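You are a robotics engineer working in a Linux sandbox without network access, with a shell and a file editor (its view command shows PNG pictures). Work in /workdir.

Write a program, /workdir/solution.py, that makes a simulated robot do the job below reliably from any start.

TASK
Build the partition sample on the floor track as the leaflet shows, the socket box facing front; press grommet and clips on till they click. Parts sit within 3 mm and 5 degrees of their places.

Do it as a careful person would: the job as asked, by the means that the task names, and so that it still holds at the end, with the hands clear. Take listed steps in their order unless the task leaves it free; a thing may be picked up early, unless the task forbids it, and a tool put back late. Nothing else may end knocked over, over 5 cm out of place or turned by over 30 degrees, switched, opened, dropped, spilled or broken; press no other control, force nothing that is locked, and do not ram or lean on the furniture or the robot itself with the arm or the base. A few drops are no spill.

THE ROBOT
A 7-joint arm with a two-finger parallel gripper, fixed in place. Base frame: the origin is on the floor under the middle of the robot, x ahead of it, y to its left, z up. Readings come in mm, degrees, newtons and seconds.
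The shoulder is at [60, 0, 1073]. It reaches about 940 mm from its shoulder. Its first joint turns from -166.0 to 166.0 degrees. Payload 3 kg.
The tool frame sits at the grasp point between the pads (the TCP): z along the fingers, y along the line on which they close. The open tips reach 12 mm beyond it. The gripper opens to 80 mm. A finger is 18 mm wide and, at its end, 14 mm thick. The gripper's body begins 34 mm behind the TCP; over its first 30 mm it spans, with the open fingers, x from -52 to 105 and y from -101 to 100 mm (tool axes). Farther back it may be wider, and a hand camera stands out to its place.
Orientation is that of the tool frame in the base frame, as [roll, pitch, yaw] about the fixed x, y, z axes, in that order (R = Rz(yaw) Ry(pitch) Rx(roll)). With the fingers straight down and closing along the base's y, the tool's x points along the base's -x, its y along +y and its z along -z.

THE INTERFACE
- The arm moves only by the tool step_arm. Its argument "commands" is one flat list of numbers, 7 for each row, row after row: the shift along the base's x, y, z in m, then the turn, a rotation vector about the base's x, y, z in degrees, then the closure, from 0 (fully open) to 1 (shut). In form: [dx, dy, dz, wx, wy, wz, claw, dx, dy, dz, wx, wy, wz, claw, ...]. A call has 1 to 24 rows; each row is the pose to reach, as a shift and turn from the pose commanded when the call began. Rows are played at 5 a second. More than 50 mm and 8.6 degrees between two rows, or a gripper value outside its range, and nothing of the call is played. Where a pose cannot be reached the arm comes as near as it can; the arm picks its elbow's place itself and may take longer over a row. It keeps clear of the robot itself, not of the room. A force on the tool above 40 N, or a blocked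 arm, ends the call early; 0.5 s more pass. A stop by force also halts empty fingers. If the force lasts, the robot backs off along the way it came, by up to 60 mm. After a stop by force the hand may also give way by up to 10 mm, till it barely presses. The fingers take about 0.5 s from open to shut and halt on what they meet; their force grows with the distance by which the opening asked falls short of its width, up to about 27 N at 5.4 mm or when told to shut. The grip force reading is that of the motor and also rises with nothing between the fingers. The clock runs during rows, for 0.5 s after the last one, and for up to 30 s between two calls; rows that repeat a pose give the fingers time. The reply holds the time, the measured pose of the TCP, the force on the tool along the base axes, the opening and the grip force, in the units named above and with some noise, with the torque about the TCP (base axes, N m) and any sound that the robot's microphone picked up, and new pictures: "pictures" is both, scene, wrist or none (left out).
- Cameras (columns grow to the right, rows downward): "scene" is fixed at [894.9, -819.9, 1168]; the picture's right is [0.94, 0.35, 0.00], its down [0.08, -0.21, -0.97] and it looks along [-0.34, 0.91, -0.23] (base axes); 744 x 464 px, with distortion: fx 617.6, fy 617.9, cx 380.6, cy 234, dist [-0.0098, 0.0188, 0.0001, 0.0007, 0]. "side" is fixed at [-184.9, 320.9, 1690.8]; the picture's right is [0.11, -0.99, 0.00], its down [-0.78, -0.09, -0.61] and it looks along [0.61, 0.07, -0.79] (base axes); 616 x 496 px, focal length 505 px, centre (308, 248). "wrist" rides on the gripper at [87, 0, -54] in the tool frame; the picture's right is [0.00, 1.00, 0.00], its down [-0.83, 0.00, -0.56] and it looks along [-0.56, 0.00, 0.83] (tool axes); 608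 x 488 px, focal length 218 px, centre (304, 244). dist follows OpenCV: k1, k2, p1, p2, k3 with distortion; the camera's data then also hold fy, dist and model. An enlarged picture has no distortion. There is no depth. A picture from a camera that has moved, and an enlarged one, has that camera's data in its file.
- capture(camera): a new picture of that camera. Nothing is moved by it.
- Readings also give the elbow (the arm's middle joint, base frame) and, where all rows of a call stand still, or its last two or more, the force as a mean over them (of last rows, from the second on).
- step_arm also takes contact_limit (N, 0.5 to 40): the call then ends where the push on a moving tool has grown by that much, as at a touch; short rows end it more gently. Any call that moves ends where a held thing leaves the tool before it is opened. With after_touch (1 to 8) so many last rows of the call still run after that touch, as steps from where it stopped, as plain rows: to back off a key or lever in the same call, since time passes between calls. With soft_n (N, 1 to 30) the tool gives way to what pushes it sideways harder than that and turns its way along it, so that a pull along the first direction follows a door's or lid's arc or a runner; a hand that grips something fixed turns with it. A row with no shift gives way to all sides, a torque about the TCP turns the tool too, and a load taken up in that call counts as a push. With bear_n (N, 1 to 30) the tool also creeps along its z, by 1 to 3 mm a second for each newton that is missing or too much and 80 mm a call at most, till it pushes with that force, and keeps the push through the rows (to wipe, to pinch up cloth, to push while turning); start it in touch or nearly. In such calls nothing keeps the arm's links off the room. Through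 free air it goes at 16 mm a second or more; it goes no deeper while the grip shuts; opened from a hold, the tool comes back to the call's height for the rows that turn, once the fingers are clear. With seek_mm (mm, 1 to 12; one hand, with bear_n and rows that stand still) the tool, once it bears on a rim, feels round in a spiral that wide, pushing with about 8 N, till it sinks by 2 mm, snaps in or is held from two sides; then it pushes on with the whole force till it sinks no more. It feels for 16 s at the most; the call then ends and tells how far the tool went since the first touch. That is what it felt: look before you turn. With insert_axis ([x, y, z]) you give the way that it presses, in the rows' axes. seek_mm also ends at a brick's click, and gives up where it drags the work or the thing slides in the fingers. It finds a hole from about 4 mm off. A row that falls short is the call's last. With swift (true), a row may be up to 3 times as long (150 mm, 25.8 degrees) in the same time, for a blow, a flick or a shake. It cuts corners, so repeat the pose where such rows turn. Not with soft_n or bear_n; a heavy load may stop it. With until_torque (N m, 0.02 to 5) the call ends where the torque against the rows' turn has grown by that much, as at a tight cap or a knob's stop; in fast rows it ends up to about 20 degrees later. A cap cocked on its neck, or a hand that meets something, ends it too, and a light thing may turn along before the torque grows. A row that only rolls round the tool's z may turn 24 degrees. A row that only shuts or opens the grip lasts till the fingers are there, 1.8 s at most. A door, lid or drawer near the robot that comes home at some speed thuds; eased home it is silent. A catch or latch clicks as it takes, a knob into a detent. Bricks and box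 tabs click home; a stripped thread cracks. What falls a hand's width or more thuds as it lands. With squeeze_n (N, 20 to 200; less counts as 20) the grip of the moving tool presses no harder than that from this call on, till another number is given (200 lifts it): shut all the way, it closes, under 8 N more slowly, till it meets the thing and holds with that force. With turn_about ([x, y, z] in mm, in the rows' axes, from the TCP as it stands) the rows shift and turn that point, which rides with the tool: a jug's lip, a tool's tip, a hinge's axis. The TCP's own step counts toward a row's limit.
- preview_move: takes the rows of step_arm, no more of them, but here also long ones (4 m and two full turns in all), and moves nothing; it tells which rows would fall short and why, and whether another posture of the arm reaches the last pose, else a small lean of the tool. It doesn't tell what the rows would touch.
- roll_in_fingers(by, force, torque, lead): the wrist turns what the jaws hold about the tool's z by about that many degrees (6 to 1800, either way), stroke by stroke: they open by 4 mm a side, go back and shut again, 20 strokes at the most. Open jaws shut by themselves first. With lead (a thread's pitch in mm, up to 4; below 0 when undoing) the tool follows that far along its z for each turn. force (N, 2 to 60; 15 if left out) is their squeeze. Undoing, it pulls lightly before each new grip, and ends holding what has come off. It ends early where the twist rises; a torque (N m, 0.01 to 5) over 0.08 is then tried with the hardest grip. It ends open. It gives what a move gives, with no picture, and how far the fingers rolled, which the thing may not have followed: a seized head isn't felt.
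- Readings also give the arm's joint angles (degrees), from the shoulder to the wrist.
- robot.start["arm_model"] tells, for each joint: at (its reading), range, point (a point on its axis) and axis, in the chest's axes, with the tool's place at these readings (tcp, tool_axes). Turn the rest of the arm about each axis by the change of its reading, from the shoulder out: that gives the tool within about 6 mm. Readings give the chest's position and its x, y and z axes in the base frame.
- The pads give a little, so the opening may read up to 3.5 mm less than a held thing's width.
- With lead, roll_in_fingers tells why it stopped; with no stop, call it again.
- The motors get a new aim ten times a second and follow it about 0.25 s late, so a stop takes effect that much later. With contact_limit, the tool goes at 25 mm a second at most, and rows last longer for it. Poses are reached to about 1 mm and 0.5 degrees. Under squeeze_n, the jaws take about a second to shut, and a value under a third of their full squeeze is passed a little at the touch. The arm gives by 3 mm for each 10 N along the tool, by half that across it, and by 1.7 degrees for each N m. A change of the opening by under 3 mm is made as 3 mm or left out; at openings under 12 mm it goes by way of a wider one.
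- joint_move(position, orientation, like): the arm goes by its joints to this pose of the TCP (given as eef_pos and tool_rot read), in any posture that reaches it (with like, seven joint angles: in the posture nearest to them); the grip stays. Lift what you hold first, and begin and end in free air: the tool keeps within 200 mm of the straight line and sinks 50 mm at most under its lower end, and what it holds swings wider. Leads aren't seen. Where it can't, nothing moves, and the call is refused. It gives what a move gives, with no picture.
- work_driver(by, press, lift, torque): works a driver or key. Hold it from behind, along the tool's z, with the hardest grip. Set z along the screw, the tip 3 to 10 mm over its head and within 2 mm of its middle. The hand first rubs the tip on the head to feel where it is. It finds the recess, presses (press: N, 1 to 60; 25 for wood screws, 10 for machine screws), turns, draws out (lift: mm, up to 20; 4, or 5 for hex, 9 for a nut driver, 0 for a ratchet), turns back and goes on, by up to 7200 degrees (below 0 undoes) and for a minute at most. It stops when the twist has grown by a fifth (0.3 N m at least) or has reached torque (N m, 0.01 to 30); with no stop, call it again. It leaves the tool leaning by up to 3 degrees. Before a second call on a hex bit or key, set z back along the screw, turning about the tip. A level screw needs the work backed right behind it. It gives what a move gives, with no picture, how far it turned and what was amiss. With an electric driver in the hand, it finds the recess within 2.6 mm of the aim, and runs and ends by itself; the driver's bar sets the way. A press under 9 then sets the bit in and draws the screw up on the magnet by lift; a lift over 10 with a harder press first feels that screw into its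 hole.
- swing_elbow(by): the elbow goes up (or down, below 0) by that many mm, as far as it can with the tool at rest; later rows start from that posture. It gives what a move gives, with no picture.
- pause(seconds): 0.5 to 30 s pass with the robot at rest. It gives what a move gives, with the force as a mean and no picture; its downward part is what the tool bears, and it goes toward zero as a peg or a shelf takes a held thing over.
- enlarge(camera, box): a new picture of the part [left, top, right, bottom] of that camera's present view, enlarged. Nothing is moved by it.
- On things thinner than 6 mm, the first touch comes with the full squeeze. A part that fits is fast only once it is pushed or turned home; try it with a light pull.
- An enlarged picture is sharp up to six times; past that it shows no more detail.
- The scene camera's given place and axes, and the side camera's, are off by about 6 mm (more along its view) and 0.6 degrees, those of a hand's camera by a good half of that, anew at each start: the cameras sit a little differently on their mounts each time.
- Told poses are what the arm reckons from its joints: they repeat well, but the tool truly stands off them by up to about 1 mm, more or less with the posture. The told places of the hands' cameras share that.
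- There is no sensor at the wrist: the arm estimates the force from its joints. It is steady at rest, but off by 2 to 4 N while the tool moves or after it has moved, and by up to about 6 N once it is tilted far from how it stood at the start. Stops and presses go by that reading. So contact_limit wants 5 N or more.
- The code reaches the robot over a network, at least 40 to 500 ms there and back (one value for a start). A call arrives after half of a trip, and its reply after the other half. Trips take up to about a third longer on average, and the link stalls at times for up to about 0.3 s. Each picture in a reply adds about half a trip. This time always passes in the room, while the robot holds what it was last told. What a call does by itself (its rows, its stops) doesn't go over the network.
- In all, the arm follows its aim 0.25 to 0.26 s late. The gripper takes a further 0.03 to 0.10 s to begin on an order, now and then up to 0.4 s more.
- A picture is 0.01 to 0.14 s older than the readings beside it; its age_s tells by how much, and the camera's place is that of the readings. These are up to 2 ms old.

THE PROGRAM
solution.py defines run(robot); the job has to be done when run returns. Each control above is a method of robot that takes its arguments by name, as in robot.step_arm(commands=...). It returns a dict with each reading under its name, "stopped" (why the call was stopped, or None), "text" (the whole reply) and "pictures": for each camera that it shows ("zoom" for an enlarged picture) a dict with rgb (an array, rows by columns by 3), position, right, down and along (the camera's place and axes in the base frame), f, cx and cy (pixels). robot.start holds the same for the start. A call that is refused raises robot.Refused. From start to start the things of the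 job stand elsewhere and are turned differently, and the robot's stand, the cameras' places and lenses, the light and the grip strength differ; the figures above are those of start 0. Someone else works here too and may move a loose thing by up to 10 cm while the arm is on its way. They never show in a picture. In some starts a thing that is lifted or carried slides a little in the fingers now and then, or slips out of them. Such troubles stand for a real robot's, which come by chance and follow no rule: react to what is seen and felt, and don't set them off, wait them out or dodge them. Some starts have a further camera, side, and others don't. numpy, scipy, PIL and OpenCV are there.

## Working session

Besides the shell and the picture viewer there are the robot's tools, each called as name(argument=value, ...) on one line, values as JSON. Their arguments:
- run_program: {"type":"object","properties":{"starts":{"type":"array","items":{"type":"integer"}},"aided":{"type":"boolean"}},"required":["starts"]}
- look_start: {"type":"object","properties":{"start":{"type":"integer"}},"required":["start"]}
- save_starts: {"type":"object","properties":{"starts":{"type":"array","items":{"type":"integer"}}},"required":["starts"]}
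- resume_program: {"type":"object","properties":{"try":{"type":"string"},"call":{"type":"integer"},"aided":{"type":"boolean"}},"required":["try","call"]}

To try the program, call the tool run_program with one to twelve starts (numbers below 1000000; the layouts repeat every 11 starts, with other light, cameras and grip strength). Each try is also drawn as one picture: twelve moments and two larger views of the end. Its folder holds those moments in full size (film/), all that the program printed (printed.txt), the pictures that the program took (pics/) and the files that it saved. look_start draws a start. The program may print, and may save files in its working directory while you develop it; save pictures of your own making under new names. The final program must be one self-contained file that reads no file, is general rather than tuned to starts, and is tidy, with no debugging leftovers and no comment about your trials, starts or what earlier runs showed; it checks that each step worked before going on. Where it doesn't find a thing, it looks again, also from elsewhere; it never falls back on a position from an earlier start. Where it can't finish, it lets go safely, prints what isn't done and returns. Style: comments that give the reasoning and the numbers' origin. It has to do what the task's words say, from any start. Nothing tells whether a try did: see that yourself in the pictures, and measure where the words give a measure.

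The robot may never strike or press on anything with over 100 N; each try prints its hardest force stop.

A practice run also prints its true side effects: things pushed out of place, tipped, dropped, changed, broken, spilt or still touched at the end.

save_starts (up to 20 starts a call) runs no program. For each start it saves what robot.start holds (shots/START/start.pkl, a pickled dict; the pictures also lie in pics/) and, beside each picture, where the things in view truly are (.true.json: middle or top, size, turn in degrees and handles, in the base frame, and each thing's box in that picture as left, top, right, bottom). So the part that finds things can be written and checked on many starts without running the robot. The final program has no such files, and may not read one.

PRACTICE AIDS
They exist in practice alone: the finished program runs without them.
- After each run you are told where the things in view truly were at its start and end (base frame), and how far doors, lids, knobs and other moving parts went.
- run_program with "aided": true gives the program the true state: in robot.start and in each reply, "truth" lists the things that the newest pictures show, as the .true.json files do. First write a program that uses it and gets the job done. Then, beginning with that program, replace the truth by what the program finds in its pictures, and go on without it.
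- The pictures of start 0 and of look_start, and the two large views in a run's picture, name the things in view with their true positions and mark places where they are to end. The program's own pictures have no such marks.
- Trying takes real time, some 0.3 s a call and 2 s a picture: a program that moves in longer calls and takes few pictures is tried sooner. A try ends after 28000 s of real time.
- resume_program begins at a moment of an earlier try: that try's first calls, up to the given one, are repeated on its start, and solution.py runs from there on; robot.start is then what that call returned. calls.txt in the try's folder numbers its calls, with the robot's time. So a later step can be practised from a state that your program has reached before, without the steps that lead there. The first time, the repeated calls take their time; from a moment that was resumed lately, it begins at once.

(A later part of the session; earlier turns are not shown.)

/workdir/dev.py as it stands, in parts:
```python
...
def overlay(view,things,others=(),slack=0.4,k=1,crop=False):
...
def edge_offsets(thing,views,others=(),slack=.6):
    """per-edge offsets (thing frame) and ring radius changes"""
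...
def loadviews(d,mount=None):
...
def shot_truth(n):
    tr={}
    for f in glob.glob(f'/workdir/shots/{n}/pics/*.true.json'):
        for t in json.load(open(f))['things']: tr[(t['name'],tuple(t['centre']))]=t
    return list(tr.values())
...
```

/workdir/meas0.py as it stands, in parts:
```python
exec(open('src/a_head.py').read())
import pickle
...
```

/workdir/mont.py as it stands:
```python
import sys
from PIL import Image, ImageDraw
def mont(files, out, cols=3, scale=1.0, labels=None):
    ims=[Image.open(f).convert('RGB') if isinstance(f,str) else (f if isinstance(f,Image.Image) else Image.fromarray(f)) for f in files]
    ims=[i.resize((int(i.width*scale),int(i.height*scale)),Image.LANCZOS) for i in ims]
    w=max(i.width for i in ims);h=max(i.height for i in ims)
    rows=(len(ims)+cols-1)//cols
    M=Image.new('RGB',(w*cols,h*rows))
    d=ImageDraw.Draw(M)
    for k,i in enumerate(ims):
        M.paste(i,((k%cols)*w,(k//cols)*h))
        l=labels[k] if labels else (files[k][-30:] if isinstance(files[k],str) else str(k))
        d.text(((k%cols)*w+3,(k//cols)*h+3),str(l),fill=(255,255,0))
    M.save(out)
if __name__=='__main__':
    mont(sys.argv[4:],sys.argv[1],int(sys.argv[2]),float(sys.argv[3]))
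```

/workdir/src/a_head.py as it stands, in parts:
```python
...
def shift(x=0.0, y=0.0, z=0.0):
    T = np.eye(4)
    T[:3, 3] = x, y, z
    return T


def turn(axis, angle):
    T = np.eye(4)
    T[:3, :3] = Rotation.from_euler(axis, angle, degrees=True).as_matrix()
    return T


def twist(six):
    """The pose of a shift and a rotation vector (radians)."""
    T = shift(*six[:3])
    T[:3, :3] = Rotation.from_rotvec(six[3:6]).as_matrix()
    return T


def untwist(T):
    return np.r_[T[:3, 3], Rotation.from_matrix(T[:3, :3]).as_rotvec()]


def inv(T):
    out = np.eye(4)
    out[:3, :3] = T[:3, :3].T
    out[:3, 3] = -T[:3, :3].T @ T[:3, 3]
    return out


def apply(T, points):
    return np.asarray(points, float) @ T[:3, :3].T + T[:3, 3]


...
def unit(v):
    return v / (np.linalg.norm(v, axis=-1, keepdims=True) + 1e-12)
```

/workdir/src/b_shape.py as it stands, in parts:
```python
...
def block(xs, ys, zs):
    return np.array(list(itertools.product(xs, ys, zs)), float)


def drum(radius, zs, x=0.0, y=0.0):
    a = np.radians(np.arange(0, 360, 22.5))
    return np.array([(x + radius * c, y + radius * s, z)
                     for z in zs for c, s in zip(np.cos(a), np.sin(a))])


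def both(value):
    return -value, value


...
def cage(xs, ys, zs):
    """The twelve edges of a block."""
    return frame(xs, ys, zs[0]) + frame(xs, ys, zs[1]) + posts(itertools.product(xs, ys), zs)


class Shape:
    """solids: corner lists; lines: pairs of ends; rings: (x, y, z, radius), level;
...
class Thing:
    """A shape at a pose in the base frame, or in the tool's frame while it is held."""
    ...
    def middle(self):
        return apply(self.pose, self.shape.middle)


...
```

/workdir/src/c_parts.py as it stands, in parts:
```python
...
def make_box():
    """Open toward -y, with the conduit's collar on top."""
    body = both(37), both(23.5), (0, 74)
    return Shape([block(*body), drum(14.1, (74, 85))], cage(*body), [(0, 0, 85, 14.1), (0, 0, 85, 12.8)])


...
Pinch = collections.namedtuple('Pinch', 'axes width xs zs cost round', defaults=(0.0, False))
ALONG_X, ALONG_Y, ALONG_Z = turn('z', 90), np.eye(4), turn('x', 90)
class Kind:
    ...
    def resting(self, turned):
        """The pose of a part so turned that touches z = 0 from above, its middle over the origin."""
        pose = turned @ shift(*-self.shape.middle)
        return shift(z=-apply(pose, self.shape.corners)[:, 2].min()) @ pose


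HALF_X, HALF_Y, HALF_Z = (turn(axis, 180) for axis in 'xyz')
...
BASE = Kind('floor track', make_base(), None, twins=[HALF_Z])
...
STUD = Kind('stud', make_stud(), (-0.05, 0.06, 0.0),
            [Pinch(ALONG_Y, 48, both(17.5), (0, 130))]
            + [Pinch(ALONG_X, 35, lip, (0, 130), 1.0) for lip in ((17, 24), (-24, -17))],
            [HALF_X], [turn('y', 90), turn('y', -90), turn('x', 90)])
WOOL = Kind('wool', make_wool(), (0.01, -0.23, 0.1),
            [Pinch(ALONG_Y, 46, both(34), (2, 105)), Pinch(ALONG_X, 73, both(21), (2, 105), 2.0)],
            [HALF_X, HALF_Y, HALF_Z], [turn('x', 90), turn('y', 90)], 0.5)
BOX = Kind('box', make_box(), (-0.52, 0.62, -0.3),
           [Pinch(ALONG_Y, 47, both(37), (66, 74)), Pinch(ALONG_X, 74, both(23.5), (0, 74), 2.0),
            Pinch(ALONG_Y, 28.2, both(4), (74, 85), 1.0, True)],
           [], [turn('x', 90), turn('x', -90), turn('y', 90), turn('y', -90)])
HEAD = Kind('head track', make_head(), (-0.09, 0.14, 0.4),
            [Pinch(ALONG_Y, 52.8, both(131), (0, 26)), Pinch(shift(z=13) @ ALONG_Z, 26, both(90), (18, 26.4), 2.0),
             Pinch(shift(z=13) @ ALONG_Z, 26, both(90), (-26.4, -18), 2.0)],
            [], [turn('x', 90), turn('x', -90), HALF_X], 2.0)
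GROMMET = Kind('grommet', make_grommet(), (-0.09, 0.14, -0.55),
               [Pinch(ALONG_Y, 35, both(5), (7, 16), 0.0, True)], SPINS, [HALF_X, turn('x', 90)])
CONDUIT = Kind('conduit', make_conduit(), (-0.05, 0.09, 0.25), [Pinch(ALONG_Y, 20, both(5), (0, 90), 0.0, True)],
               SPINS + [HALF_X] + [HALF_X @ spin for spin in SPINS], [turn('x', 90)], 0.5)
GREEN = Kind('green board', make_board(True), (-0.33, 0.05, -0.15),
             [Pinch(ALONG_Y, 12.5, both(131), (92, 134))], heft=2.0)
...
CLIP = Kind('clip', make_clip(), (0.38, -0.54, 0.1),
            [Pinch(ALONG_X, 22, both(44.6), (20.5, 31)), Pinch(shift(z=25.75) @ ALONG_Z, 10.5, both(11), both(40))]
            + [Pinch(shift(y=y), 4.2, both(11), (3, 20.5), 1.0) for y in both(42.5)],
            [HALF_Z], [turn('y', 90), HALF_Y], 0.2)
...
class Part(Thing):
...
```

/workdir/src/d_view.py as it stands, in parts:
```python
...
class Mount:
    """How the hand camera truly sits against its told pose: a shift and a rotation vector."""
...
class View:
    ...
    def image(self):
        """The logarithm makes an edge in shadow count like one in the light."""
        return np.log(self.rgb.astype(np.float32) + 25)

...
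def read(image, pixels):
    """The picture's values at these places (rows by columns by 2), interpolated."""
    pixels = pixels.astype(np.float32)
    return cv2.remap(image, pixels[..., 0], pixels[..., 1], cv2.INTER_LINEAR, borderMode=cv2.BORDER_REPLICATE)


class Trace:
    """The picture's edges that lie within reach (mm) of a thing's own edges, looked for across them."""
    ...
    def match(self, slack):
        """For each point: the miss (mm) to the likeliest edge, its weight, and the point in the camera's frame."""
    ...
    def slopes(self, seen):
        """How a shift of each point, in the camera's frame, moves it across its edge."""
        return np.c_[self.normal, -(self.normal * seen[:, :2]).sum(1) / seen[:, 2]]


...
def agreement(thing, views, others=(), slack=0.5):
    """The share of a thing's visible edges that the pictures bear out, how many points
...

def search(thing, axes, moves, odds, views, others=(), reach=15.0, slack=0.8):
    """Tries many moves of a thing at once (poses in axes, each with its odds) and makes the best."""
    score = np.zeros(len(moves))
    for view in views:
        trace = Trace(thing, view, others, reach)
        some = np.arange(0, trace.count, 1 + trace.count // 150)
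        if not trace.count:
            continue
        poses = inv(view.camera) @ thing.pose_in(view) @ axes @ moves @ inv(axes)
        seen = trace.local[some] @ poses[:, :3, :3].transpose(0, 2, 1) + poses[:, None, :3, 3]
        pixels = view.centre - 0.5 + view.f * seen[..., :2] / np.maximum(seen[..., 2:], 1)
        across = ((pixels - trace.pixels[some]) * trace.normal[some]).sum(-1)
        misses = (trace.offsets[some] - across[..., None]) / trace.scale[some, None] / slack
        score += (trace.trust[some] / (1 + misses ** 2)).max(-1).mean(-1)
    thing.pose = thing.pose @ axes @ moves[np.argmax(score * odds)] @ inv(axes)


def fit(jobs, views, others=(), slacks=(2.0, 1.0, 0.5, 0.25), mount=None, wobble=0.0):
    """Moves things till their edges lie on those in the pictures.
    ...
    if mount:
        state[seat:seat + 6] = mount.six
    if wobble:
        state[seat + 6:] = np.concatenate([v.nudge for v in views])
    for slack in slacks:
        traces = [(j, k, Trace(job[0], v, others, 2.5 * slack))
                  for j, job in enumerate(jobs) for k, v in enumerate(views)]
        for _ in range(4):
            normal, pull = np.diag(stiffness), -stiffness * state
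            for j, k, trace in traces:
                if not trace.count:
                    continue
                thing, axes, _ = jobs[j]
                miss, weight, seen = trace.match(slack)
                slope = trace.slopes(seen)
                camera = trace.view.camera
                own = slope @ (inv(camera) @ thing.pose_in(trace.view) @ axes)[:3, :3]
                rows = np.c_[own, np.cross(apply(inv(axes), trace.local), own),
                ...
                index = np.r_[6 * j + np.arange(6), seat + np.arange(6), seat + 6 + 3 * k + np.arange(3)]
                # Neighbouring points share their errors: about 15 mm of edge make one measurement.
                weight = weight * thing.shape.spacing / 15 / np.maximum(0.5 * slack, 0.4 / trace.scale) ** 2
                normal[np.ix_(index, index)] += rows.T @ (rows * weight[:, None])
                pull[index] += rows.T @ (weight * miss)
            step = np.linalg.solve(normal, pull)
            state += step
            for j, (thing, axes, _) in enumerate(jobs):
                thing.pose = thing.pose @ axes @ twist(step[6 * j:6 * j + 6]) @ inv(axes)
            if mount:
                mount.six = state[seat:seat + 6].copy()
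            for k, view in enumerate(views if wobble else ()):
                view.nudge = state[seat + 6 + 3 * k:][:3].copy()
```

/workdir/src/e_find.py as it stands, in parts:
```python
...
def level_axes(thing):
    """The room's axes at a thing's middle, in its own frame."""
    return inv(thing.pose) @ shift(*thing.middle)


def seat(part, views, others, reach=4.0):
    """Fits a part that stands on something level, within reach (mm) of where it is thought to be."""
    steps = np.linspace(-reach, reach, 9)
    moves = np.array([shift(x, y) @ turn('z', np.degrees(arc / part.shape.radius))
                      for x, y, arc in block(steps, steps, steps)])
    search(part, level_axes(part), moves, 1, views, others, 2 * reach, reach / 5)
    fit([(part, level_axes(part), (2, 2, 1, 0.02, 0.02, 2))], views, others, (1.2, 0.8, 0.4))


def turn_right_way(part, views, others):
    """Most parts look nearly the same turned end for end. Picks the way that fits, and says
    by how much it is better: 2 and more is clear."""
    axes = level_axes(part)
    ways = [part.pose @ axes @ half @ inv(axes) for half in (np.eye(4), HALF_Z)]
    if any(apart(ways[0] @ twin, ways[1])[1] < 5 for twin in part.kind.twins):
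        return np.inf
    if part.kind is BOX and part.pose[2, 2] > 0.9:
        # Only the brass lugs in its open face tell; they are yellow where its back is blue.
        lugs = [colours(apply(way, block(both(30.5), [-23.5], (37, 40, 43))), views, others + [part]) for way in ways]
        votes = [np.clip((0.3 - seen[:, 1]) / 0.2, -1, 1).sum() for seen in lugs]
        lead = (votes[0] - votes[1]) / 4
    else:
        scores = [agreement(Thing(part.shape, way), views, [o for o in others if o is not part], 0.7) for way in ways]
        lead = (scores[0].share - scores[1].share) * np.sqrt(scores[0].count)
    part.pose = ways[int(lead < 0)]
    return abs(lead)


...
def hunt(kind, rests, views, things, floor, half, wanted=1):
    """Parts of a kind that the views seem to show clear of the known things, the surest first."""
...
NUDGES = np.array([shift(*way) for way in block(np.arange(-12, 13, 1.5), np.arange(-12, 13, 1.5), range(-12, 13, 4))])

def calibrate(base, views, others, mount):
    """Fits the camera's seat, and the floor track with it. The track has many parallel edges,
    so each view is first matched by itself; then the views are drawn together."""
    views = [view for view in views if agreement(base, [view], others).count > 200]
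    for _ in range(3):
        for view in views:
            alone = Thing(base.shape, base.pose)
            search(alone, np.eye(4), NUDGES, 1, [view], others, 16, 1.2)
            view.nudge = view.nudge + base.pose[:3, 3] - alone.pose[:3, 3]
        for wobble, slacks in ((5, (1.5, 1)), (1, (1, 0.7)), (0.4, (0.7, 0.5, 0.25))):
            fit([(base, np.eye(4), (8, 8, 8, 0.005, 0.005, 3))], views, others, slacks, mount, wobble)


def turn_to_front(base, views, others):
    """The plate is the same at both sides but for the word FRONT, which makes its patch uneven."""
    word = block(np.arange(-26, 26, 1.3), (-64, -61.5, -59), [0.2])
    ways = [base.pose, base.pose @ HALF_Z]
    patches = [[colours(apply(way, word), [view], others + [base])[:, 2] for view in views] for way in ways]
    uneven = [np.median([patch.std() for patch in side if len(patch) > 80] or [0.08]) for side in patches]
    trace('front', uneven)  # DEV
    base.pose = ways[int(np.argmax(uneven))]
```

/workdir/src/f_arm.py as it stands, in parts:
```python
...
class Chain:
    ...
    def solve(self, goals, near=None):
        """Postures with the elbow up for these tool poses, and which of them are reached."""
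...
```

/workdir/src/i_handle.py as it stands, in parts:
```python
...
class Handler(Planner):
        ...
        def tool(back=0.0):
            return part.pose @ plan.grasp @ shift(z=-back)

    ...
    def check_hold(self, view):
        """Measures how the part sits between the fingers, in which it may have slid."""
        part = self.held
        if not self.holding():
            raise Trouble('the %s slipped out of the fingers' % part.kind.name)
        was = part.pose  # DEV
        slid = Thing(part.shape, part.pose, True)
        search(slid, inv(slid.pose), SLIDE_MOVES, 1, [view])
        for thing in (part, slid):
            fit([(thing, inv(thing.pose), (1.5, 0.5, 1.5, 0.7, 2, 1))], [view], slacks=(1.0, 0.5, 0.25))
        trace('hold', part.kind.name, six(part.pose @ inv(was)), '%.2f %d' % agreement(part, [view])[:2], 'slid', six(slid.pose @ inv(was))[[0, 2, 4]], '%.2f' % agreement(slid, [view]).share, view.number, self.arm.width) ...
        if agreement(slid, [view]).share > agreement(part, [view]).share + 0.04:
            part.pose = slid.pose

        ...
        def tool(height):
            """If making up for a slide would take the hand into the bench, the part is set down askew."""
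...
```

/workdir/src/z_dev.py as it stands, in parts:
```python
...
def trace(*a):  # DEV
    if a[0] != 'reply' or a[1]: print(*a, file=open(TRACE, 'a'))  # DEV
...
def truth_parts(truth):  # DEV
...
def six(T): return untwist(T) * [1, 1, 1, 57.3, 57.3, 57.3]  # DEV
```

View /workdir/v/a.png

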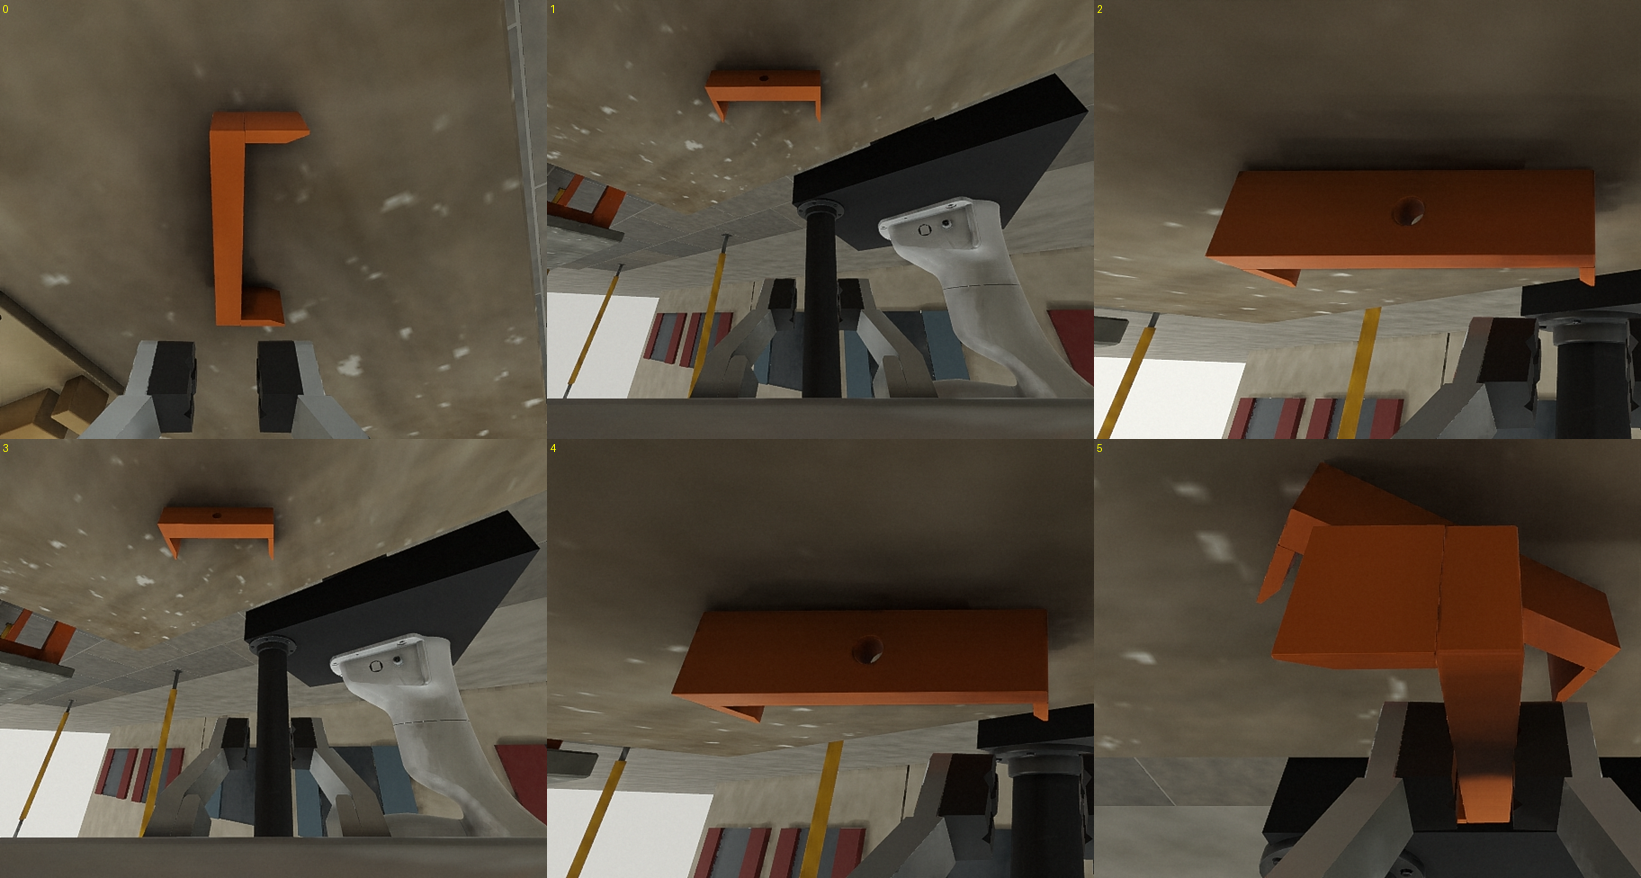

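View /workdir/runs/012_start23/film.png

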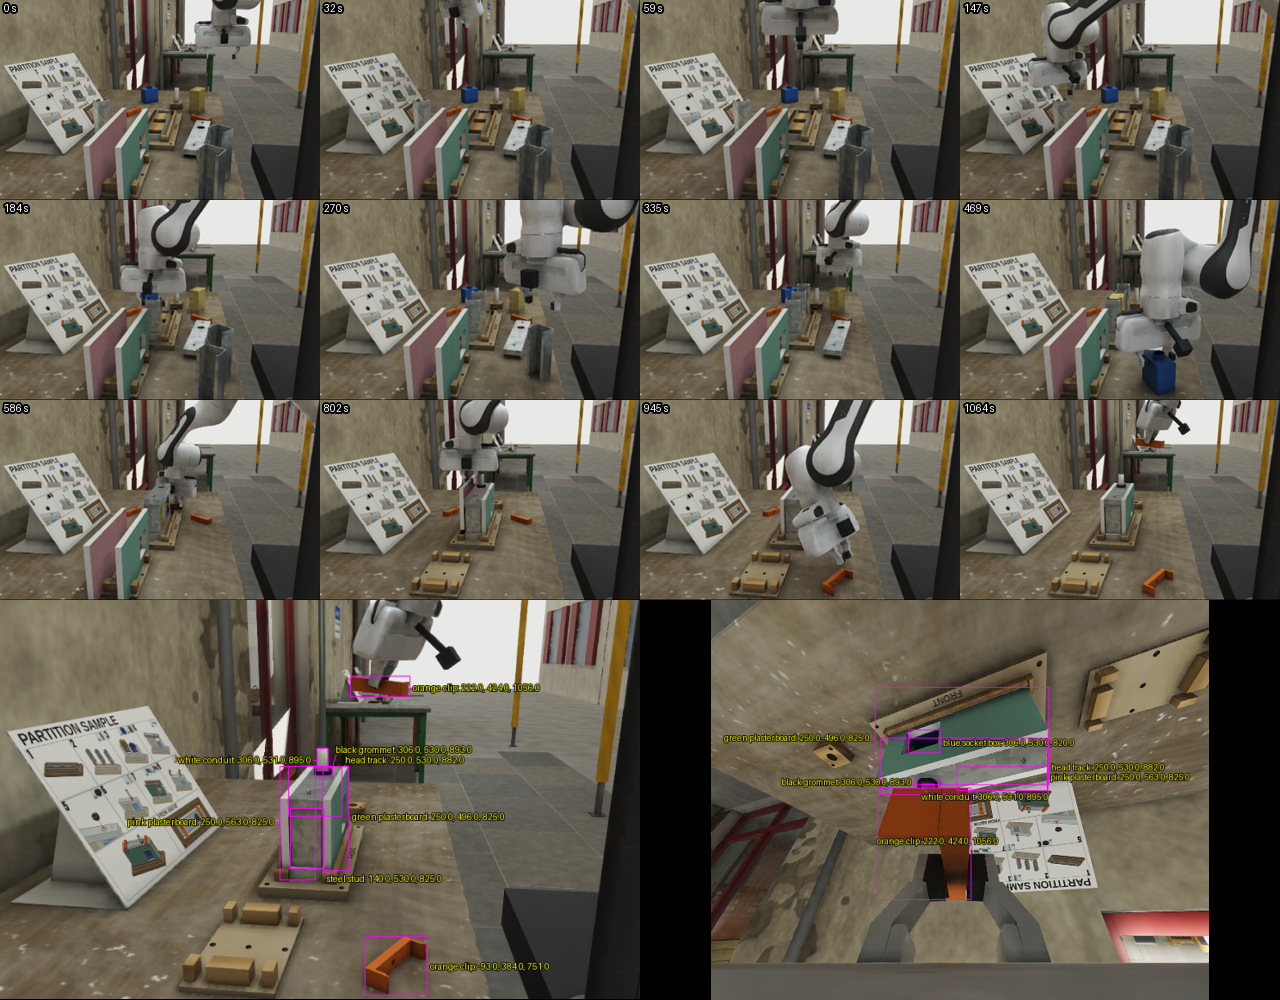

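```bash
cd /workdir; cat > t12.py <<'EOF'
from dev import *
V=loadviews('012_start23')
v=V[94]; mount=v.mount
mount.tint=np.median(np.vstack([x.image[::8,::8].reshape(-1,3) for x in V[:7]]),axis=0)
for x in V: x.mount=mount
c=hunt(CLIP,[CLIP.resting(turn('y',90))],V[92:95],[],shift(-93,384,738.5),(30,30))[0]
print(c.middle)
for n in (94,95,96):
    for sl in (2,1,.5,.25):
        was=c.pose
        fit([(c,level_axes(c),(2,2,.5,.7,.7,2))],[V[n-1]],[],(sl,)); print(n,sl,six(inv(was)@c.pose),agreement(c,[V[n-1]]))
print(c.middle)
ims=[overlay(V[95],[c])]
for d in (-2.3,-3,2):
  k=Part(CLIP,c.pose@shift(0,1.5,d)); was=k.pose
  fit([(k,level_axes(k),(2,2,.5,.7,.7,2))],[V[95]],[]); print(six(inv(was)@k.pose),agreement(k,[V[95]]))
ims.append(overlay(V[95],[k]))
mont(ims,'v/a.png',2,1)
EOF
python3 t12.py; grep "stopped" runs/012_start23/trace.txt | head -3
```

```text
[-93.56 384.08 749.41]
94 2 [-0.11  0.01  0.51  0.05  0.05  0.03] Agreement(share=0.9304507290461497, count=210, offered=210)
94 1 [-0.22 -0.16  0.31 -0.3   0.18 -0.12] Agreement(share=0.9425217494389762, count=212, offered=212)
94 0.5 [-0.18 -0.12  0.12 -0.2   0.3  -0.11] Agreement(share=0.9460886954733035, count=213, offered=213)
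94 0.25 [-0.07 -0.02  0.02 -0.06  0.13 -0.03] Agreement(share=0.9469723614559518, count=213, offered=213)
95 2 [ 0.02  0.07 -1.22  0.12 -0.08 -0.1 ] Agreement(share=0.9033747962919865, count=235, offered=235)
95 1 [ 0.08 -0.   -0.02 -0.05 -0.13 -0.15] Agreement(share=0.9084960801225992, count=235, offered=235)
95 0.5 [ 0.09 -0.02 -0.01 -0.09 -0.08 -0.16] Agreement(share=0.9076680344713235, count=235, offered=235)
95 0.25 [ 0.02 -0.    0.   -0.03 -0.03 -0.05] Agreement(share=0.9079331583918284, count=235, offered=235)
96 2 [-0.07  0.02  0.03 -0.22  0.05  0.33] Agreement(share=0.9431691670315414, count=232, offered=232)
96 1 [-0.13 -0.12  0.41  0.12  0.1   0.16] Agreement(share=0.9638635681716311, count=126, offered=126)
96 0.5 [-0.69 -1.08  2.87  1.25  0.45  0.39] Agreement(share=0.8357933426740319, count=132, offered=132)
96 0.25 [ 0.1   0.42  5.22  0.23  0.21 -0.12] Agreement(share=0.47725084261116674, count=122, offered=122)
[-91.04 384.88 750.27]
[-0.01 -0.64  1.67  0.   -0.01  0.  ] Agreement(share=0.08584424317039575, count=56, offered=56)
[-0.01 -0.64  1.68  0.   -0.    0.  ] Agreement(share=0.09844412656451558, count=56, offered=56)
[-0.02 -0.62  1.73 -0.04  0.04  0.04] Agreement(share=0.15811723491910898, count=56, offered=56)
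reply {'stopped': "stopped in row 15: the force on the tool changed by as much as was asked; the commanded pose now lies on the row's line, as far along as the tool got", 'stopped in row 15': "the force on the tool changed by as much as was asked; the commanded pose now lies on the row's line, as far along as the tool got"}
down head track aim [0.   0.45] height 0.8 stopped in row 15: the force on the tool changed by as much as was asked; the commanded pose now lies on the row's line, as far along as the tool got [-0.6 -0.3 -0.1] [ 0.05 -0.24  0.  ] 53.2 0
reply {'stopped': "stopped in row 7: the force on the tool changed by as much as was asked; the commanded pose now lies on the row's line, as far along as the tool got", 'stopped in row 7': "the force on the tool changed by as much as was asked; the commanded pose now lies on the row's line, as far along as the tool got"}
```

```bash
cd /workdir; python3 - <<'EOF'
def sub(p,a,b,n=1):
    s=open(p).read(); assert s.count(a)>=1,(p,a); open(p,'w').write(s.replace(a,b))
sub('src/a_head.py','''def apply(T, points):''','''def moved(pose, axes, move):
    """A pose after a move given in other axes. It is squared up, as rounding errors would multiply."""
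    return twist(untwist(pose @ axes @ move @ inv(axes)))


def apply(T, points):''')
sub('src/d_view.py','thing.pose = thing.pose @ axes @ moves[np.argmax(score * odds)] @ inv(axes)','thing.pose = moved(thing.pose, axes, moves[np.argmax(score)])')
sub('src/d_view.py','def search(thing, axes, moves, odds, views,','def search(thing, axes, moves, views,')
sub('src/d_view.py','(poses in axes, each with its odds)','(poses in axes)')
sub('src/d_view.py','thing.pose = thing.pose @ axes @ twist(step[6 * j:6 * j + 6]) @ inv(axes)','thing.pose = moved(thing.pose, axes, twist(step[6 * j:6 * j + 6]))')
sub('src/d_view.py','''            normal, pull = np.diag(stiffness), -stiffness * state
''','''            if wobble:       # a view that stands far off was matched wrongly and must not drag the others
                stiffness[seat + 6:] = 1 / (wobble ** 2 + np.repeat([v.nudge @ v.nudge / 3 for v in views], 3))
            normal, pull = np.diag(stiffness), -stiffness * state
''')
sub('src/e_find.py','moves, 1, views','moves, views')
sub('src/e_find.py','NUDGES, 1, [view]','NUDGES, [view]')
sub('src/e_find.py','ways = [part.pose @ axes @ half @ inv(axes) for half in (np.eye(4), HALF_Z)]','ways = [part.pose, moved(part.pose, axes, HALF_Z)]')
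sub('src/i_handle.py','SLIDE_MOVES, 1, [view]','SLIDE_MOVES, [view]')
s=open('src/e_find.py').read()
a=s.index('def calibrate('); b=s.index('def turn_to_front')
s=s[:a]+'''def calibrate(base, views, others, mount, height=None):
    """Fits the camera's seat, and the floor track with it; height is the plate's, if it has been felt.
    The track has many parallel edges, so each view is first matched by itself; then they are drawn together."""
    views = [view for view in views if agreement(base, [view], others).count > 200]
    base.pose = shift(z=(height or base.pose[2, 3]) - base.pose[2, 3]) @ base.pose
    job = base, np.eye(4), (8, 8, 0.02 if height else 8, 0.005, 0.005, 3)
    for _ in range(2):
        for view in views:
            alone = Thing(base.shape, base.pose)
            search(alone, np.eye(4), NUDGES, [view], others, 16, 1.2)
            view.nudge = base.pose[:3, 3] - alone.pose[:3, 3]
        fit([job], views, others, (1.5, 1), mount, 4)
        fit([job], views, others, (1, 0.7), mount, 1)
        for view in views:
            view.nudge = np.zeros(3)
        fit([job], views, others, (3, 2, 1, 0.5, 0.25), mount, 0.4)
        for view in views:
            view.nudge = np.zeros(3)


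'''+s[b:]
s=s.replace('''        fit([job], views, others, (3, 2, 1, 0.5, 0.25), mount, 0.4)
        for view in views:
            view.nudge = np.zeros(3)
''','''        fit([job], views, others, (3, 2, 1, 0.5, 0.25), mount, 0.4)
''').replace("view.nudge = base.pose[:3, 3] - alone.pose[:3, 3]","view.nudge = view.nudge + base.pose[:3, 3] - alone.pose[:3, 3]")
open('src/e_find.py','w').write(s)
EOF
cat > t13.py <<'EOF'
from dev import *
import dev
dev.trace=lambda *a: None
RUNS=['011_start22']+['012_start%d'%n for n in range(23,28)]+['010_start%d'%n for n in (0,1,2,3,4,7,8,9,10,16,17)]
def true_base(n):
    g=[p for p in truth_parts(shot_truth(n%11)) if p.kind is GREEN][0]
    B=g.pose@shift(325,-8,10); B[2,3]=758; return B
def prep(d):
    mount=Mount(); A=loadviews(d,mount); V=A[:13]; n=int(d.split('start')[1])
    mount.tint=np.median(np.vstack([v.image[::8,::8].reshape(-1,3) for v in V[:7]]),axis=0)
    return V,mount,n,A
if __name__=='__main__':
  for d in RUNS[int(sys.argv[1])::2]:
    V,mount,n,_=prep(d); B=true_base(n); t=time.time()
    base=hunt(BASE,[shift(z=18)],V[:1],[],B@shift(z=-18),(100,100))[0]
    if base.pose[:3,0]@B[:3,0]<0: base.pose=base.pose@HALF_Z
    out=[]
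    for S,h in ((V[:7],None),(V,None),(V,758)):
        calibrate(base,S,[],mount,h); out.append('%s %s %.3f n%.1f'%(six(inv(B)@base.pose)[[0,1,2,5]],six(twist(mount.six)),agreement(base,S).share,max(np.linalg.norm(v.nudge) for v in S)))
    print(d,'%.0fs'%(time.time()-t)); print('   '+'\n   '.join(out))
    pickle.dump((base.pose,mount.six,[v.nudge for v in V]),open(f'runs/{d}/cal.pkl','wb'))
EOF
(python3 t13.py 0 > /tmp/a.txt & python3 t13.py 1 > /tmp/b.txt; wait); cat /tmp/a.txt /tmp/b.txt | sed 's/  */ /g'
```

```text
011_start22 7s
 [ 0.04 -0.72 -0.16 -0.01] [ 1.5 1.58 -6.5 -0.44 -0.21 -0.29] 0.791 n0.3
 [ 0.37 -0.66 -0.56 -0.01] [ 1.15 2.24 -6.21 -0.34 -0.21 -0.3 ] 0.818 n0.4
 [ 0.35 -0.67 -0. -0.01] [ 1.17 2.51 -6.66 -0.33 -0.21 -0.3 ] 0.818 n0.5
012_start24 6s
 [ 1.69 -1.4 -2.08 -0.02] [-1.47 -6.18 0.66 -0.29 0.02 -0.48] 0.767 n0.5
 [ 0.52 -0.17 -2.02 -0.05] [-0.49 -3.22 1.51 -0.06 0.04 -0.45] 0.798 n0.7
 [ 0.64 -0.32 -0.01 -0.03] [-0.64 -2.36 -0.21 -0.06 0.05 -0.46] 0.798 n1.0
012_start26 6s
 [-2.46 1.96 -8.12 0.14] [ 1.08 -5.09 -3.64 -0.48 -0.34 0.21] 0.802 n0.8
 [-1.73 -0.3 -1.46 0.07] [ 0.34 -0.01 -9.99 -0.07 -0.32 0.27] 0.833 n0.8
 [-1.64 -0.4 -0.01 0.06] [ 0.24 0.7 -11.19 -0.06 -0.32 0.29] 0.833 n0.9
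010_start0 6s
 [-0.35 0.85 -0.07 -0.05] [ 0.95 1.45 -0.41 -0.23 -0.14 -0.23] 0.755 n0.6
 [ 0.28 0.6 -0.68 -0.03] [-0.12 1.84 -0.13 -0.11 -0.09 -0.23] 0.793 n0.8
 [ 0.26 0.58 -0. -0.03] [-0.12 2.14 -0.68 -0.11 -0.08 -0.23] 0.793 n0.8
010_start2 6s
 [ 0.57 0.25 -2.07 0.02] [ 0.3 -2.4 -1.2 -0.06 -0.35 -0.11] 0.755 n0.7
 [-0.19 0.66 -0.76 0.01] [ 0.99 0.45 -1.73 0.19 -0.35 -0.08] 0.784 n0.7
 [-0.17 0.63 -0. 0.01] [ 0.96 0.81 -2.34 0.19 -0.35 -0.08] 0.784 n0.9
010_start4 6s
 [ 1.68 3.25 1.83 -0.02] [-0.55 -0.38 -0.29 -0.64 0.07 0.09] 0.765 n0.7
 [-0.29 -0.09 -0.95 -0.07] [ 1.68 -1.56 0.38 -0.24 0.02 0.14] 0.805 n0.5
 [-0.33 -0.13 -0. -0.06] [ 1.73 -1.19 -0.39 -0.26 0.02 0.13] 0.805 n0.7
010_start8 6s
 [ 2.12 -1.99 -2.65 -0.01] [ 0.08 -3. -2.68 -0.06 -0.09 0.27] 0.806 n0.6
 [ 0.08 -0.42 -1.14 -0.01] [ 1.74 1.27 -3.02 0.2 -0.06 0.32] 0.822 n0.5
 [ 0.16 -0.45 -0. -0.02] [ 1.65 1.82 -3.94 0.2 -0.06 0.33] 0.822 n0.8
010_start10 6s
 [ 2.35 2.56 -1.08 -0.13] [-0.17 -6.83 -1.63 -0.38 -0.1 -0.2 ] 0.768 n1.5
 [ 1.57 -0.8 -0.76 -0.16] [ 1.63 -6.88 -3.49 -0.04 -0.25 -0.18] 0.789 n0.9
 [ 1.6 -0.82 -0. -0.16] [ 1.69 -6.43 -4.07 -0.02 -0.26 -0.19] 0.788 n1.1
010_start17 6s
 [-0.54 -0.04 -1.99 -0.03] [-0.17 -0.34 -4.63 -0.16 0.28 0.3 ] 0.846 n0.4
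 [ 0.23 1.09 -0.65 -0.02] [-1.14 2.86 -5. 0.02 0.32 0.3 ] 0.856 n0.6
 [ 0.22 1.05 -0. -0.02] [-1.15 3.14 -5.56 0.02 0.32 0.3 ] 0.856 n0.6
012_start23 7s
 [ 0.04 -0.04 -0.6 -0.05] [ 2.61 -0.22 3.04 -0.38 -0.15 0.09] 0.803 n0.7
 [ 0.07 -0.05 -1.46 -0.07] [ 2.2 0.64 3.53 -0.23 -0.11 0.09] 0.824 n0.5
 [ 0.02 -0.13 -0.01 -0.08] [ 2.25 1.18 2.29 -0.23 -0.12 0.1 ] 0.825 n1.0
012_start25 6s
 [ 0.39 2.11 -0.83 0.04] [-5.2 -0.51 0.73 -0.08 -0.51 -0.03] 0.657 n1.5
 [-0.38 0.98 -1.35 -0. ] [-3.96 -1.27 0.58 0.01 -0.54 0.01] 0.704 n1.7
 [-0.45 0.91 -0. -0. ] [-3.93 -0.61 -0.43 0.01 -0.54 0.01] 0.704 n1.9
012_start27 6s
 [-1.01 0.66 0.19 -0.02] [ 3.01 -5.47 -0.69 -0.45 -0.11 -0.08] 0.788 n1.0
 [ 0.8 -0.85 -0.4 -0.01] [ 0.94 -4.62 -0.56 -0.14 -0.05 -0.08] 0.817 n1.0
 [ 0.82 -0.85 -0. -0.02] [ 0.91 -4.44 -0.9 -0.13 -0.05 -0.07] 0.817 n1.0
010_start1 6s
 [-0.29 0.67 0.71 -0.11] [ 4.93 0.2 5.89 -0.01 0.03 0.24] 0.803 n0.4
 [ 0.19 0.63 -0.56 -0.01] [3.92 0.41 6.75 0.1 0.1 0.18] 0.820 n0.4
 [ 0.19 0.61 -0. -0.02] [3.93 0.66 6.29 0.11 0.1 0.18] 0.820 n0.6
010_start3 6s
 [-0.41 0.1 0.36 -0.03] [ 0.09 -5.42 0.82 -0.58 0.2 0.13] 0.768 n0.9
 [-0.34 -0.1 -0.84 -0.06] [ 0.18 -3.28 2.46 -0.18 0.18 0.18] 0.803 n0.5
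 [-0.37 -0.13 -0. -0.05] [ 0.2 -2.86 1.79 -0.18 0.18 0.17] 0.803 n0.6
010_start7 6s
 [ 0.35 -2.27 -1.31 -0.05] [-0.05 -0.88 -1.81 -0.23 0.2 -0.11] 0.760 n0.6
 [ 0.93 0.06 -0.75 -0.04] [-0.76 2.8 -1.06 -0.06 0.21 -0.12] 0.800 n0.6
 [ 0.93 0. -0. -0.04] [-0.73 3.09 -1.73 -0.05 0.21 -0.12] 0.800 n0.9
010_start9 6s
 [-0.22 0.32 -1.73 0.06] [-0.07 1.09 5.93 -0.53 -0.08 -0.01] 0.749 n0.4
 [-0.66 -0.36 -1.22 0.01] [ 0.37 2.74 5.31 -0.29 -0.09 0.04] 0.781 n1.1
 [-0.56 -0.36 -0.01 0.01] [ 0.3 3.37 4.37 -0.29 -0.08 0.05] 0.781 n1.3
010_start16 6s
 [-0.49 -2.44 -3.23 0.06] [ 0.88 -4.61 -3.83 -0.33 0.09 -0.17] 0.700 n0.9
 [ 0.3 -1.04 -1.4 0.08] [ 0.56 0.69 -4.35 0.08 0.05 -0.19] 0.736 n1.0
 [ 0.26 -1.11 -0. 0.08] [ 0.55 1.39 -5.48 0.08 0.05 -0.2 ] 0.737 n1.0
```

```bash
cd /workdir; cat > t15.py <<'EOF'
from t13 import *
import re
seen=set()
for t in shot_truth(0):
    if t['name'] not in seen: seen.add(t['name']); print({k:v for k,v in t.items() if k not in ('box','handles')})
def closeups(kind):
    out=[]
    for d in RUNS[:6]:
        if '25' in d: continue
        V,mount,n,A=prep(d); mount.six=pickle.load(open(f'runs/{d}/cal.pkl','rb'))[1]
        L=[l.split() for l in open(f'runs/{d}/trace.txt') if l.startswith('confirm '+kind.name)]
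        P=[p for p in truth_parts(shot_truth(n%11)) if p.kind is kind]
        for l1,l2 in zip(L[::2],L[1::2]):
            vs=[A[int(l1[-1])-1],A[int(l2[-1])-1]]
            p=min(P,key=lambda p:np.linalg.norm(p.middle-vs[1].tool[:3,3]))
            if np.linalg.norm(p.middle-vs[1].tool[:3,3])<kind.shape.radius+50 and agreement(p,vs,(),2).share>.5: out.append((d,Part(kind,p.pose),vs))
    return out
if __name__=='__main__':
    C=closeups(BOX)
    def mk(x,y,h,H,r,ri):
        body=both(x),both(y),(0,h)
        return Shape([block(*body),drum(r,(h,H))],cage(*body),[(0,0,H,r),(0,0,H,ri)])
    def score(q,show=False):
        s=0
        for d,p,vs in C:
            t=Thing(mk(*q),p.pose.copy()); t.pose[2,3]=740
            for v in vs: v.nudge=np.zeros(3)
            fit([(t,np.eye(4),(2,2,1,.3,.3,2))],vs,(),(2,1,.5,.25),None,.3)
            a=agreement(t,vs,(),.25).share; s+=a
            if show: print(d,'%.2f'%a,six(inv(p.pose)@t.pose),t.pose[2,3]); edge_offsets(t,vs) if d==C[0][0] else None
        return s/len(C)
    q=np.array([37,23.5,72,84.5,14.1,12.8]); best=score(q); print(best)
    for step in (.6,.3,.15):
      for rep in range(2):
        for i in range(6):
            for sgn in (1,-1):
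                t=q.copy(); t[i]+=sgn*step; s=score(t)
                if s>best: best,q=s,t; break
      print(step,q,best)
    score(q,True)
EOF
time python3 t15.py | sed 's/  */ /g'
```

```text
{'name': 'steel stud', 'centre': [417.0, 690.0, 805.0], 'size': [35.0, 48.0, 130.0], 'yaw': 171.0, 'tilt': 0, 'foot_top_z': [740.0, 870.0]}
{'name': 'wool slab', 'centre': [785.0, 283.0, 793.0], 'size': [73.0, 46.0, 107.0], 'yaw': -178.0, 'tilt': 0, 'foot_top_z': [740.0, 847.0]}
{'name': 'blue socket box', 'centre': [700.0, 51.0, 782.0], 'size': [74.0, 47.0, 85.0], 'yaw': 100.0, 'tilt': 0, 'foot_top_z': [740.0, 825.0]}
{'name': 'head track', 'centre': [248.0, 383.0, 757.0], 'size': [262.0, 53.0, 34.0], 'yaw': -51.0, 'tilt': 0, 'foot_top_z': [740.0, 774.0]}
{'name': 'white conduit', 'centre': [598.0, 173.0, 793.0], 'size': [20.0, 20.0, 90.0], 'yaw': -135.0, 'tilt': 0, 'foot_top_z': [748.0, 838.0]}
{'name': 'green plasterboard', 'centre': [186.0, 646.0, 815.0], 'size': [262.0, 12.0, 134.0], 'yaw': -45.0, 'tilt': 0, 'foot_top_z': [748.0, 882.0]}
{'name': 'pink plasterboard', 'centre': [231.0, 691.0, 815.0], 'size': [262.0, 12.0, 134.0], 'yaw': -45.0, 'tilt': 0, 'foot_top_z': [748.0, 882.0]}
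{'name': 'black grommet', 'centre': [476.0, 179.0, 748.0], 'size': [35.0, 35.0, 16.0], 'yaw': 158.0, 'tilt': 0, 'foot_top_z': [740.0, 756.0]}
{'name': 'orange clip', 'centre': [380.0, 161.0, 751.0], 'size': [22.0, 89.0, 31.0], 'yaw': -118.0, 'tilt': 90, 'foot_top_z': [740.0, 762.0]}
0.7333586662099096
0.6 [37. 23.5 71.4 84.5 14.1 12.8] 0.7897548581534504
0.3 [37. 23.5 71.1 84.5 14.1 12.5] 0.8030427688788178
0.15 [37.15 23.5 70.95 84.35 14.1 12.65] 0.8126108206395859
011_start22 0.79 [-0.24 0.69 1.16 -0.01 0.07 0.25] 740.6569131907315
1 unseen [ -0. -23.5 0. ]
2 unseen [37.15 -0. 0. ]
3 unseen [ 0. 23.5 0. ]
4 line [-37.15 0. 0. ] y -> [-36.87 0. -0.52] n 28 w 0.91 mad 0.07
5 line [ -0. -23.5 70.95] x -> [ -0. -23.46 71.01] n 46 w 0.96 mad 0.05
6 line [37.15 -0. 70.95] y -> [36.85 -0. 71.12] n 28 w 0.95 mad 0.07
7 line [ 0. 23.5 70.95] x -> [ 0. 23.83 69.95] n 46 w 0.91 mad 0.07
8 line [-37.15 0. 70.95] y -> [-37.27 0. 71.24] n 28 w 0.89 mad 0.04
9 line [-37.15 -23.5 35.47] z -> [-37.14 -23.61 35.47] n 44 w 0.94 mad 0.05
10 line [-37.15 23.5 35.47] z -> [-37.18 23.5 35.47] n 44 w 0.95 mad 0.04
11 unseen [ 37.15 -23.5 35.47]
12 unseen [37.15 23.5 35.47]
13 ring [-0. 0. 84.35] r=14.10 -> [-0.43 0.09 84.69] r=14.06 n 118 w 0.76 mad 0.08
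14 ring [-0. -0. 84.35] r=12.65 -> [ 1.19 -0.12 83.4 ] r=12.83 n 104 w 0.57 mad 0.14
012_start23 0.80 [-0.77 0.51 0.7 0.04 -0.01 -0.1 ] 740.1995833352612
012_start24 0.79 [-0.06 1.22 1.04 -0.05 0.05 -0.28] 740.5372400341435
012_start26 0.84 [-0.81 -0.68 1.22 -0.11 0.07 0.21] 740.7210382240412
012_start27 0.84 [-0.66 0.8 1.68 -0.04 -0.02 0.31] 741.1799038927488
real	0m15.625s
user	0m15.506s
sys	0m0.298s
```

```bash
cd /workdir; python3 - <<'EOF'
def sub(p,a,b,n=1):
    s=open(p).read(); assert s.count(a)>=1,(p,a); open(p,'w').write(s.replace(a,b))
sub('src/c_parts.py','''    body = both(37), both(23.5), (0, 74)
    return Shape([block(*body), drum(14.1, (74, 85))], cage(*body), [(0, 0, 85, 14.1), (0, 0, 85, 12.8)])''','''    body = both(37), both(23.5), (0, 72)
    return Shape([block(*body), drum(14.1, (72, 85))], cage(*body), [(0, 0, 85, 14.1)], [(0, 0, 14.1, 72, 85)])''')
sub('src/c_parts.py','''[Pinch(ALONG_Y, 47, both(37), (66, 74)), Pinch(ALONG_X, 74, both(23.5), (0, 74), 2.0),
            Pinch(ALONG_Y, 28.2, both(4), (74, 85), 1.0, True)]''','''[Pinch(ALONG_Y, 47, both(37), (68.5, 72)), Pinch(ALONG_X, 74, both(23.5), (0, 72), 2.5),
            Pinch(ALONG_Y, 28.2, both(4), (72, 85), 2.5, True)]''')
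EOF
cat > t16.py <<'EOF'
from t15 import *
def offsets(C,slack=.6):
    acc={}
    for d,t,vs in C:
        for v in vs:
            tr=Trace(t,v,(),2.5*slack)
            if not tr.count: continue
            m,ww,seen=tr.match(slack); own=tr.slopes(seen)@(inv(v.camera)@t.pose)[:3,:3]
            for ln in np.unique(tr.line):
                s=tr.line==ln; mk=t.shape.marks[t.shape.marks[:,6]==ln]
                if not len(mk): continue
                ring=np.ptp(mk[:,3])>.5; c=mk[:,:3].mean(0)
                acc.setdefault(ln,[c,ring,mk,[],[],[]])
                acc[ln][3].append(np.c_[own[s],(own[s]*unit(tr.local[s]-c)).sum(1)*ring]); acc[ln][4].append(m[s]); acc[ln][5].append(ww[s])
    for ln,(c,ring,mk,J,r,w) in sorted(acc.items()):
        J=np.vstack(J);r=np.concatenate(r);w=np.concatenate(w);ww=w
        for _ in range(6):
            x=np.linalg.solve(J.T@(J*ww[:,None])+.5*np.eye(4),J.T@(ww*r)); e=r-J@x; ww=np.sqrt(w)/(1+(e/.15)**2)
        if len(w)>40 and (np.abs(x).max()>.3 or w.mean()<.6): print('  ',int(ln),'ring r=%.1f'%np.linalg.norm(mk[0,:3]-c) if ring else 'xyz'[np.abs(mk[0,3:6]).argmax()],c,'->',x,'n',len(w),'w %.2f'%w.mean())
for kind in (BOX,STUD,WOOL,HEAD,GROMMET,CONDUIT,GREEN,CLIP):
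    C=closeups(kind); zs=[]
    for d,p,vs in C:
        p.pose=shift(z=.5)@p.pose; z=p.middle[2]
        for v in vs: v.nudge=np.zeros(3)
        fit([(p,level_axes(p),(2,2,1,.3,.3,2))],vs,(),(2,1,.5,.25),None,.2); zs.append(p.middle[2]-z)
    print(kind.name,len(C),'dz',np.array(zs),'agree %.2f'%np.mean([agreement(p,vs).share for d,p,vs in C])); offsets(C)
EOF
python3 t16.py | tail -n +10 | sed 's/  */ /g'
```

```text
box 5 dz [-0.14 -0.46 -0.33 -0.11 0.47] agree 0.89
 7 x [ 0. 23.5 72. ] -> [-0. 0.03 -0.34 0. ] n 230 w 0.96
stud 15 dz [-0.97 -0.94 -0.78 0.16 0.5 0. -0.89 -0.75 -1.31 -0.28 -0.11 0.12 0.13 -0.18 0.13] agree 0.79
 1 z [17.5 17. 65. ] -> [-0.87 0.08 0. 0. ] n 1041 w 0.84
 6 z [ 17.5 -17. 65. ] -> [-0.76 -0.09 0. 0. ] n 1110 w 0.80
 12 y [ 17.5 20.5 130. ] -> [-0.05 -0. 0.31 0. ] n 60 w 0.73
 15 x [ -0. -24. 130.] -> [ 0. -0.09 -0.48 0. ] n 390 w 0.80
 18 x [ 0. 22.7 0. ] -> [-0. -0.35 -0.21 0. ] n 78 w 0.85
 20 x [ -0. -22.7 0. ] -> [-0. 0.53 -0.08 0. ] n 64 w 0.56
 23 x [ 0. 22.7 130. ] -> [-0. -0.33 0.95 0. ] n 360 w 0.73
 25 x [ -0. -22.7 130. ] -> [-0. 0.23 0.69 0. ] n 360 w 0.74
wool 5 dz [-1.52 -1.81 -1.06 -0.41 -1.29] agree 0.83
 6 y [ 36. -0. 106.5] -> [-0.06 -0. -0.09 0. ] n 110 w 0.49
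head track 4 dz [1.35 1.53 1.35 1.04] agree 0.95
 1 x [ -0. -26.4 26.3] -> [ 0. -0.29 -0.8 0. ] n 651 w 0.97
 3 x [ 0. 26.4 26.3] -> [ 0. 0.33 -0.88 0. ] n 651 w 0.95
grommet 4 dz [ 0.27 -0.16 0.51 0.26] agree 0.83
conduit 4 dz [0.34 0.14 0.08 0.2 ] agree 0.78
 1 ring r=10.0 [0. 0. 0.] -> [ 0.06 -0.08 0.19 -0.11] n 172 w 0.18
green board 4 dz [1.71 1.45 0.97 1.44] agree 0.98
clip 4 dz [ 0.04 0.17 -0.02 -0.18] agree 0.89
 10 y [-11. 0. 20.5] -> [ 0.04 0. -0.48 0. ] n 312 w 0.85
```

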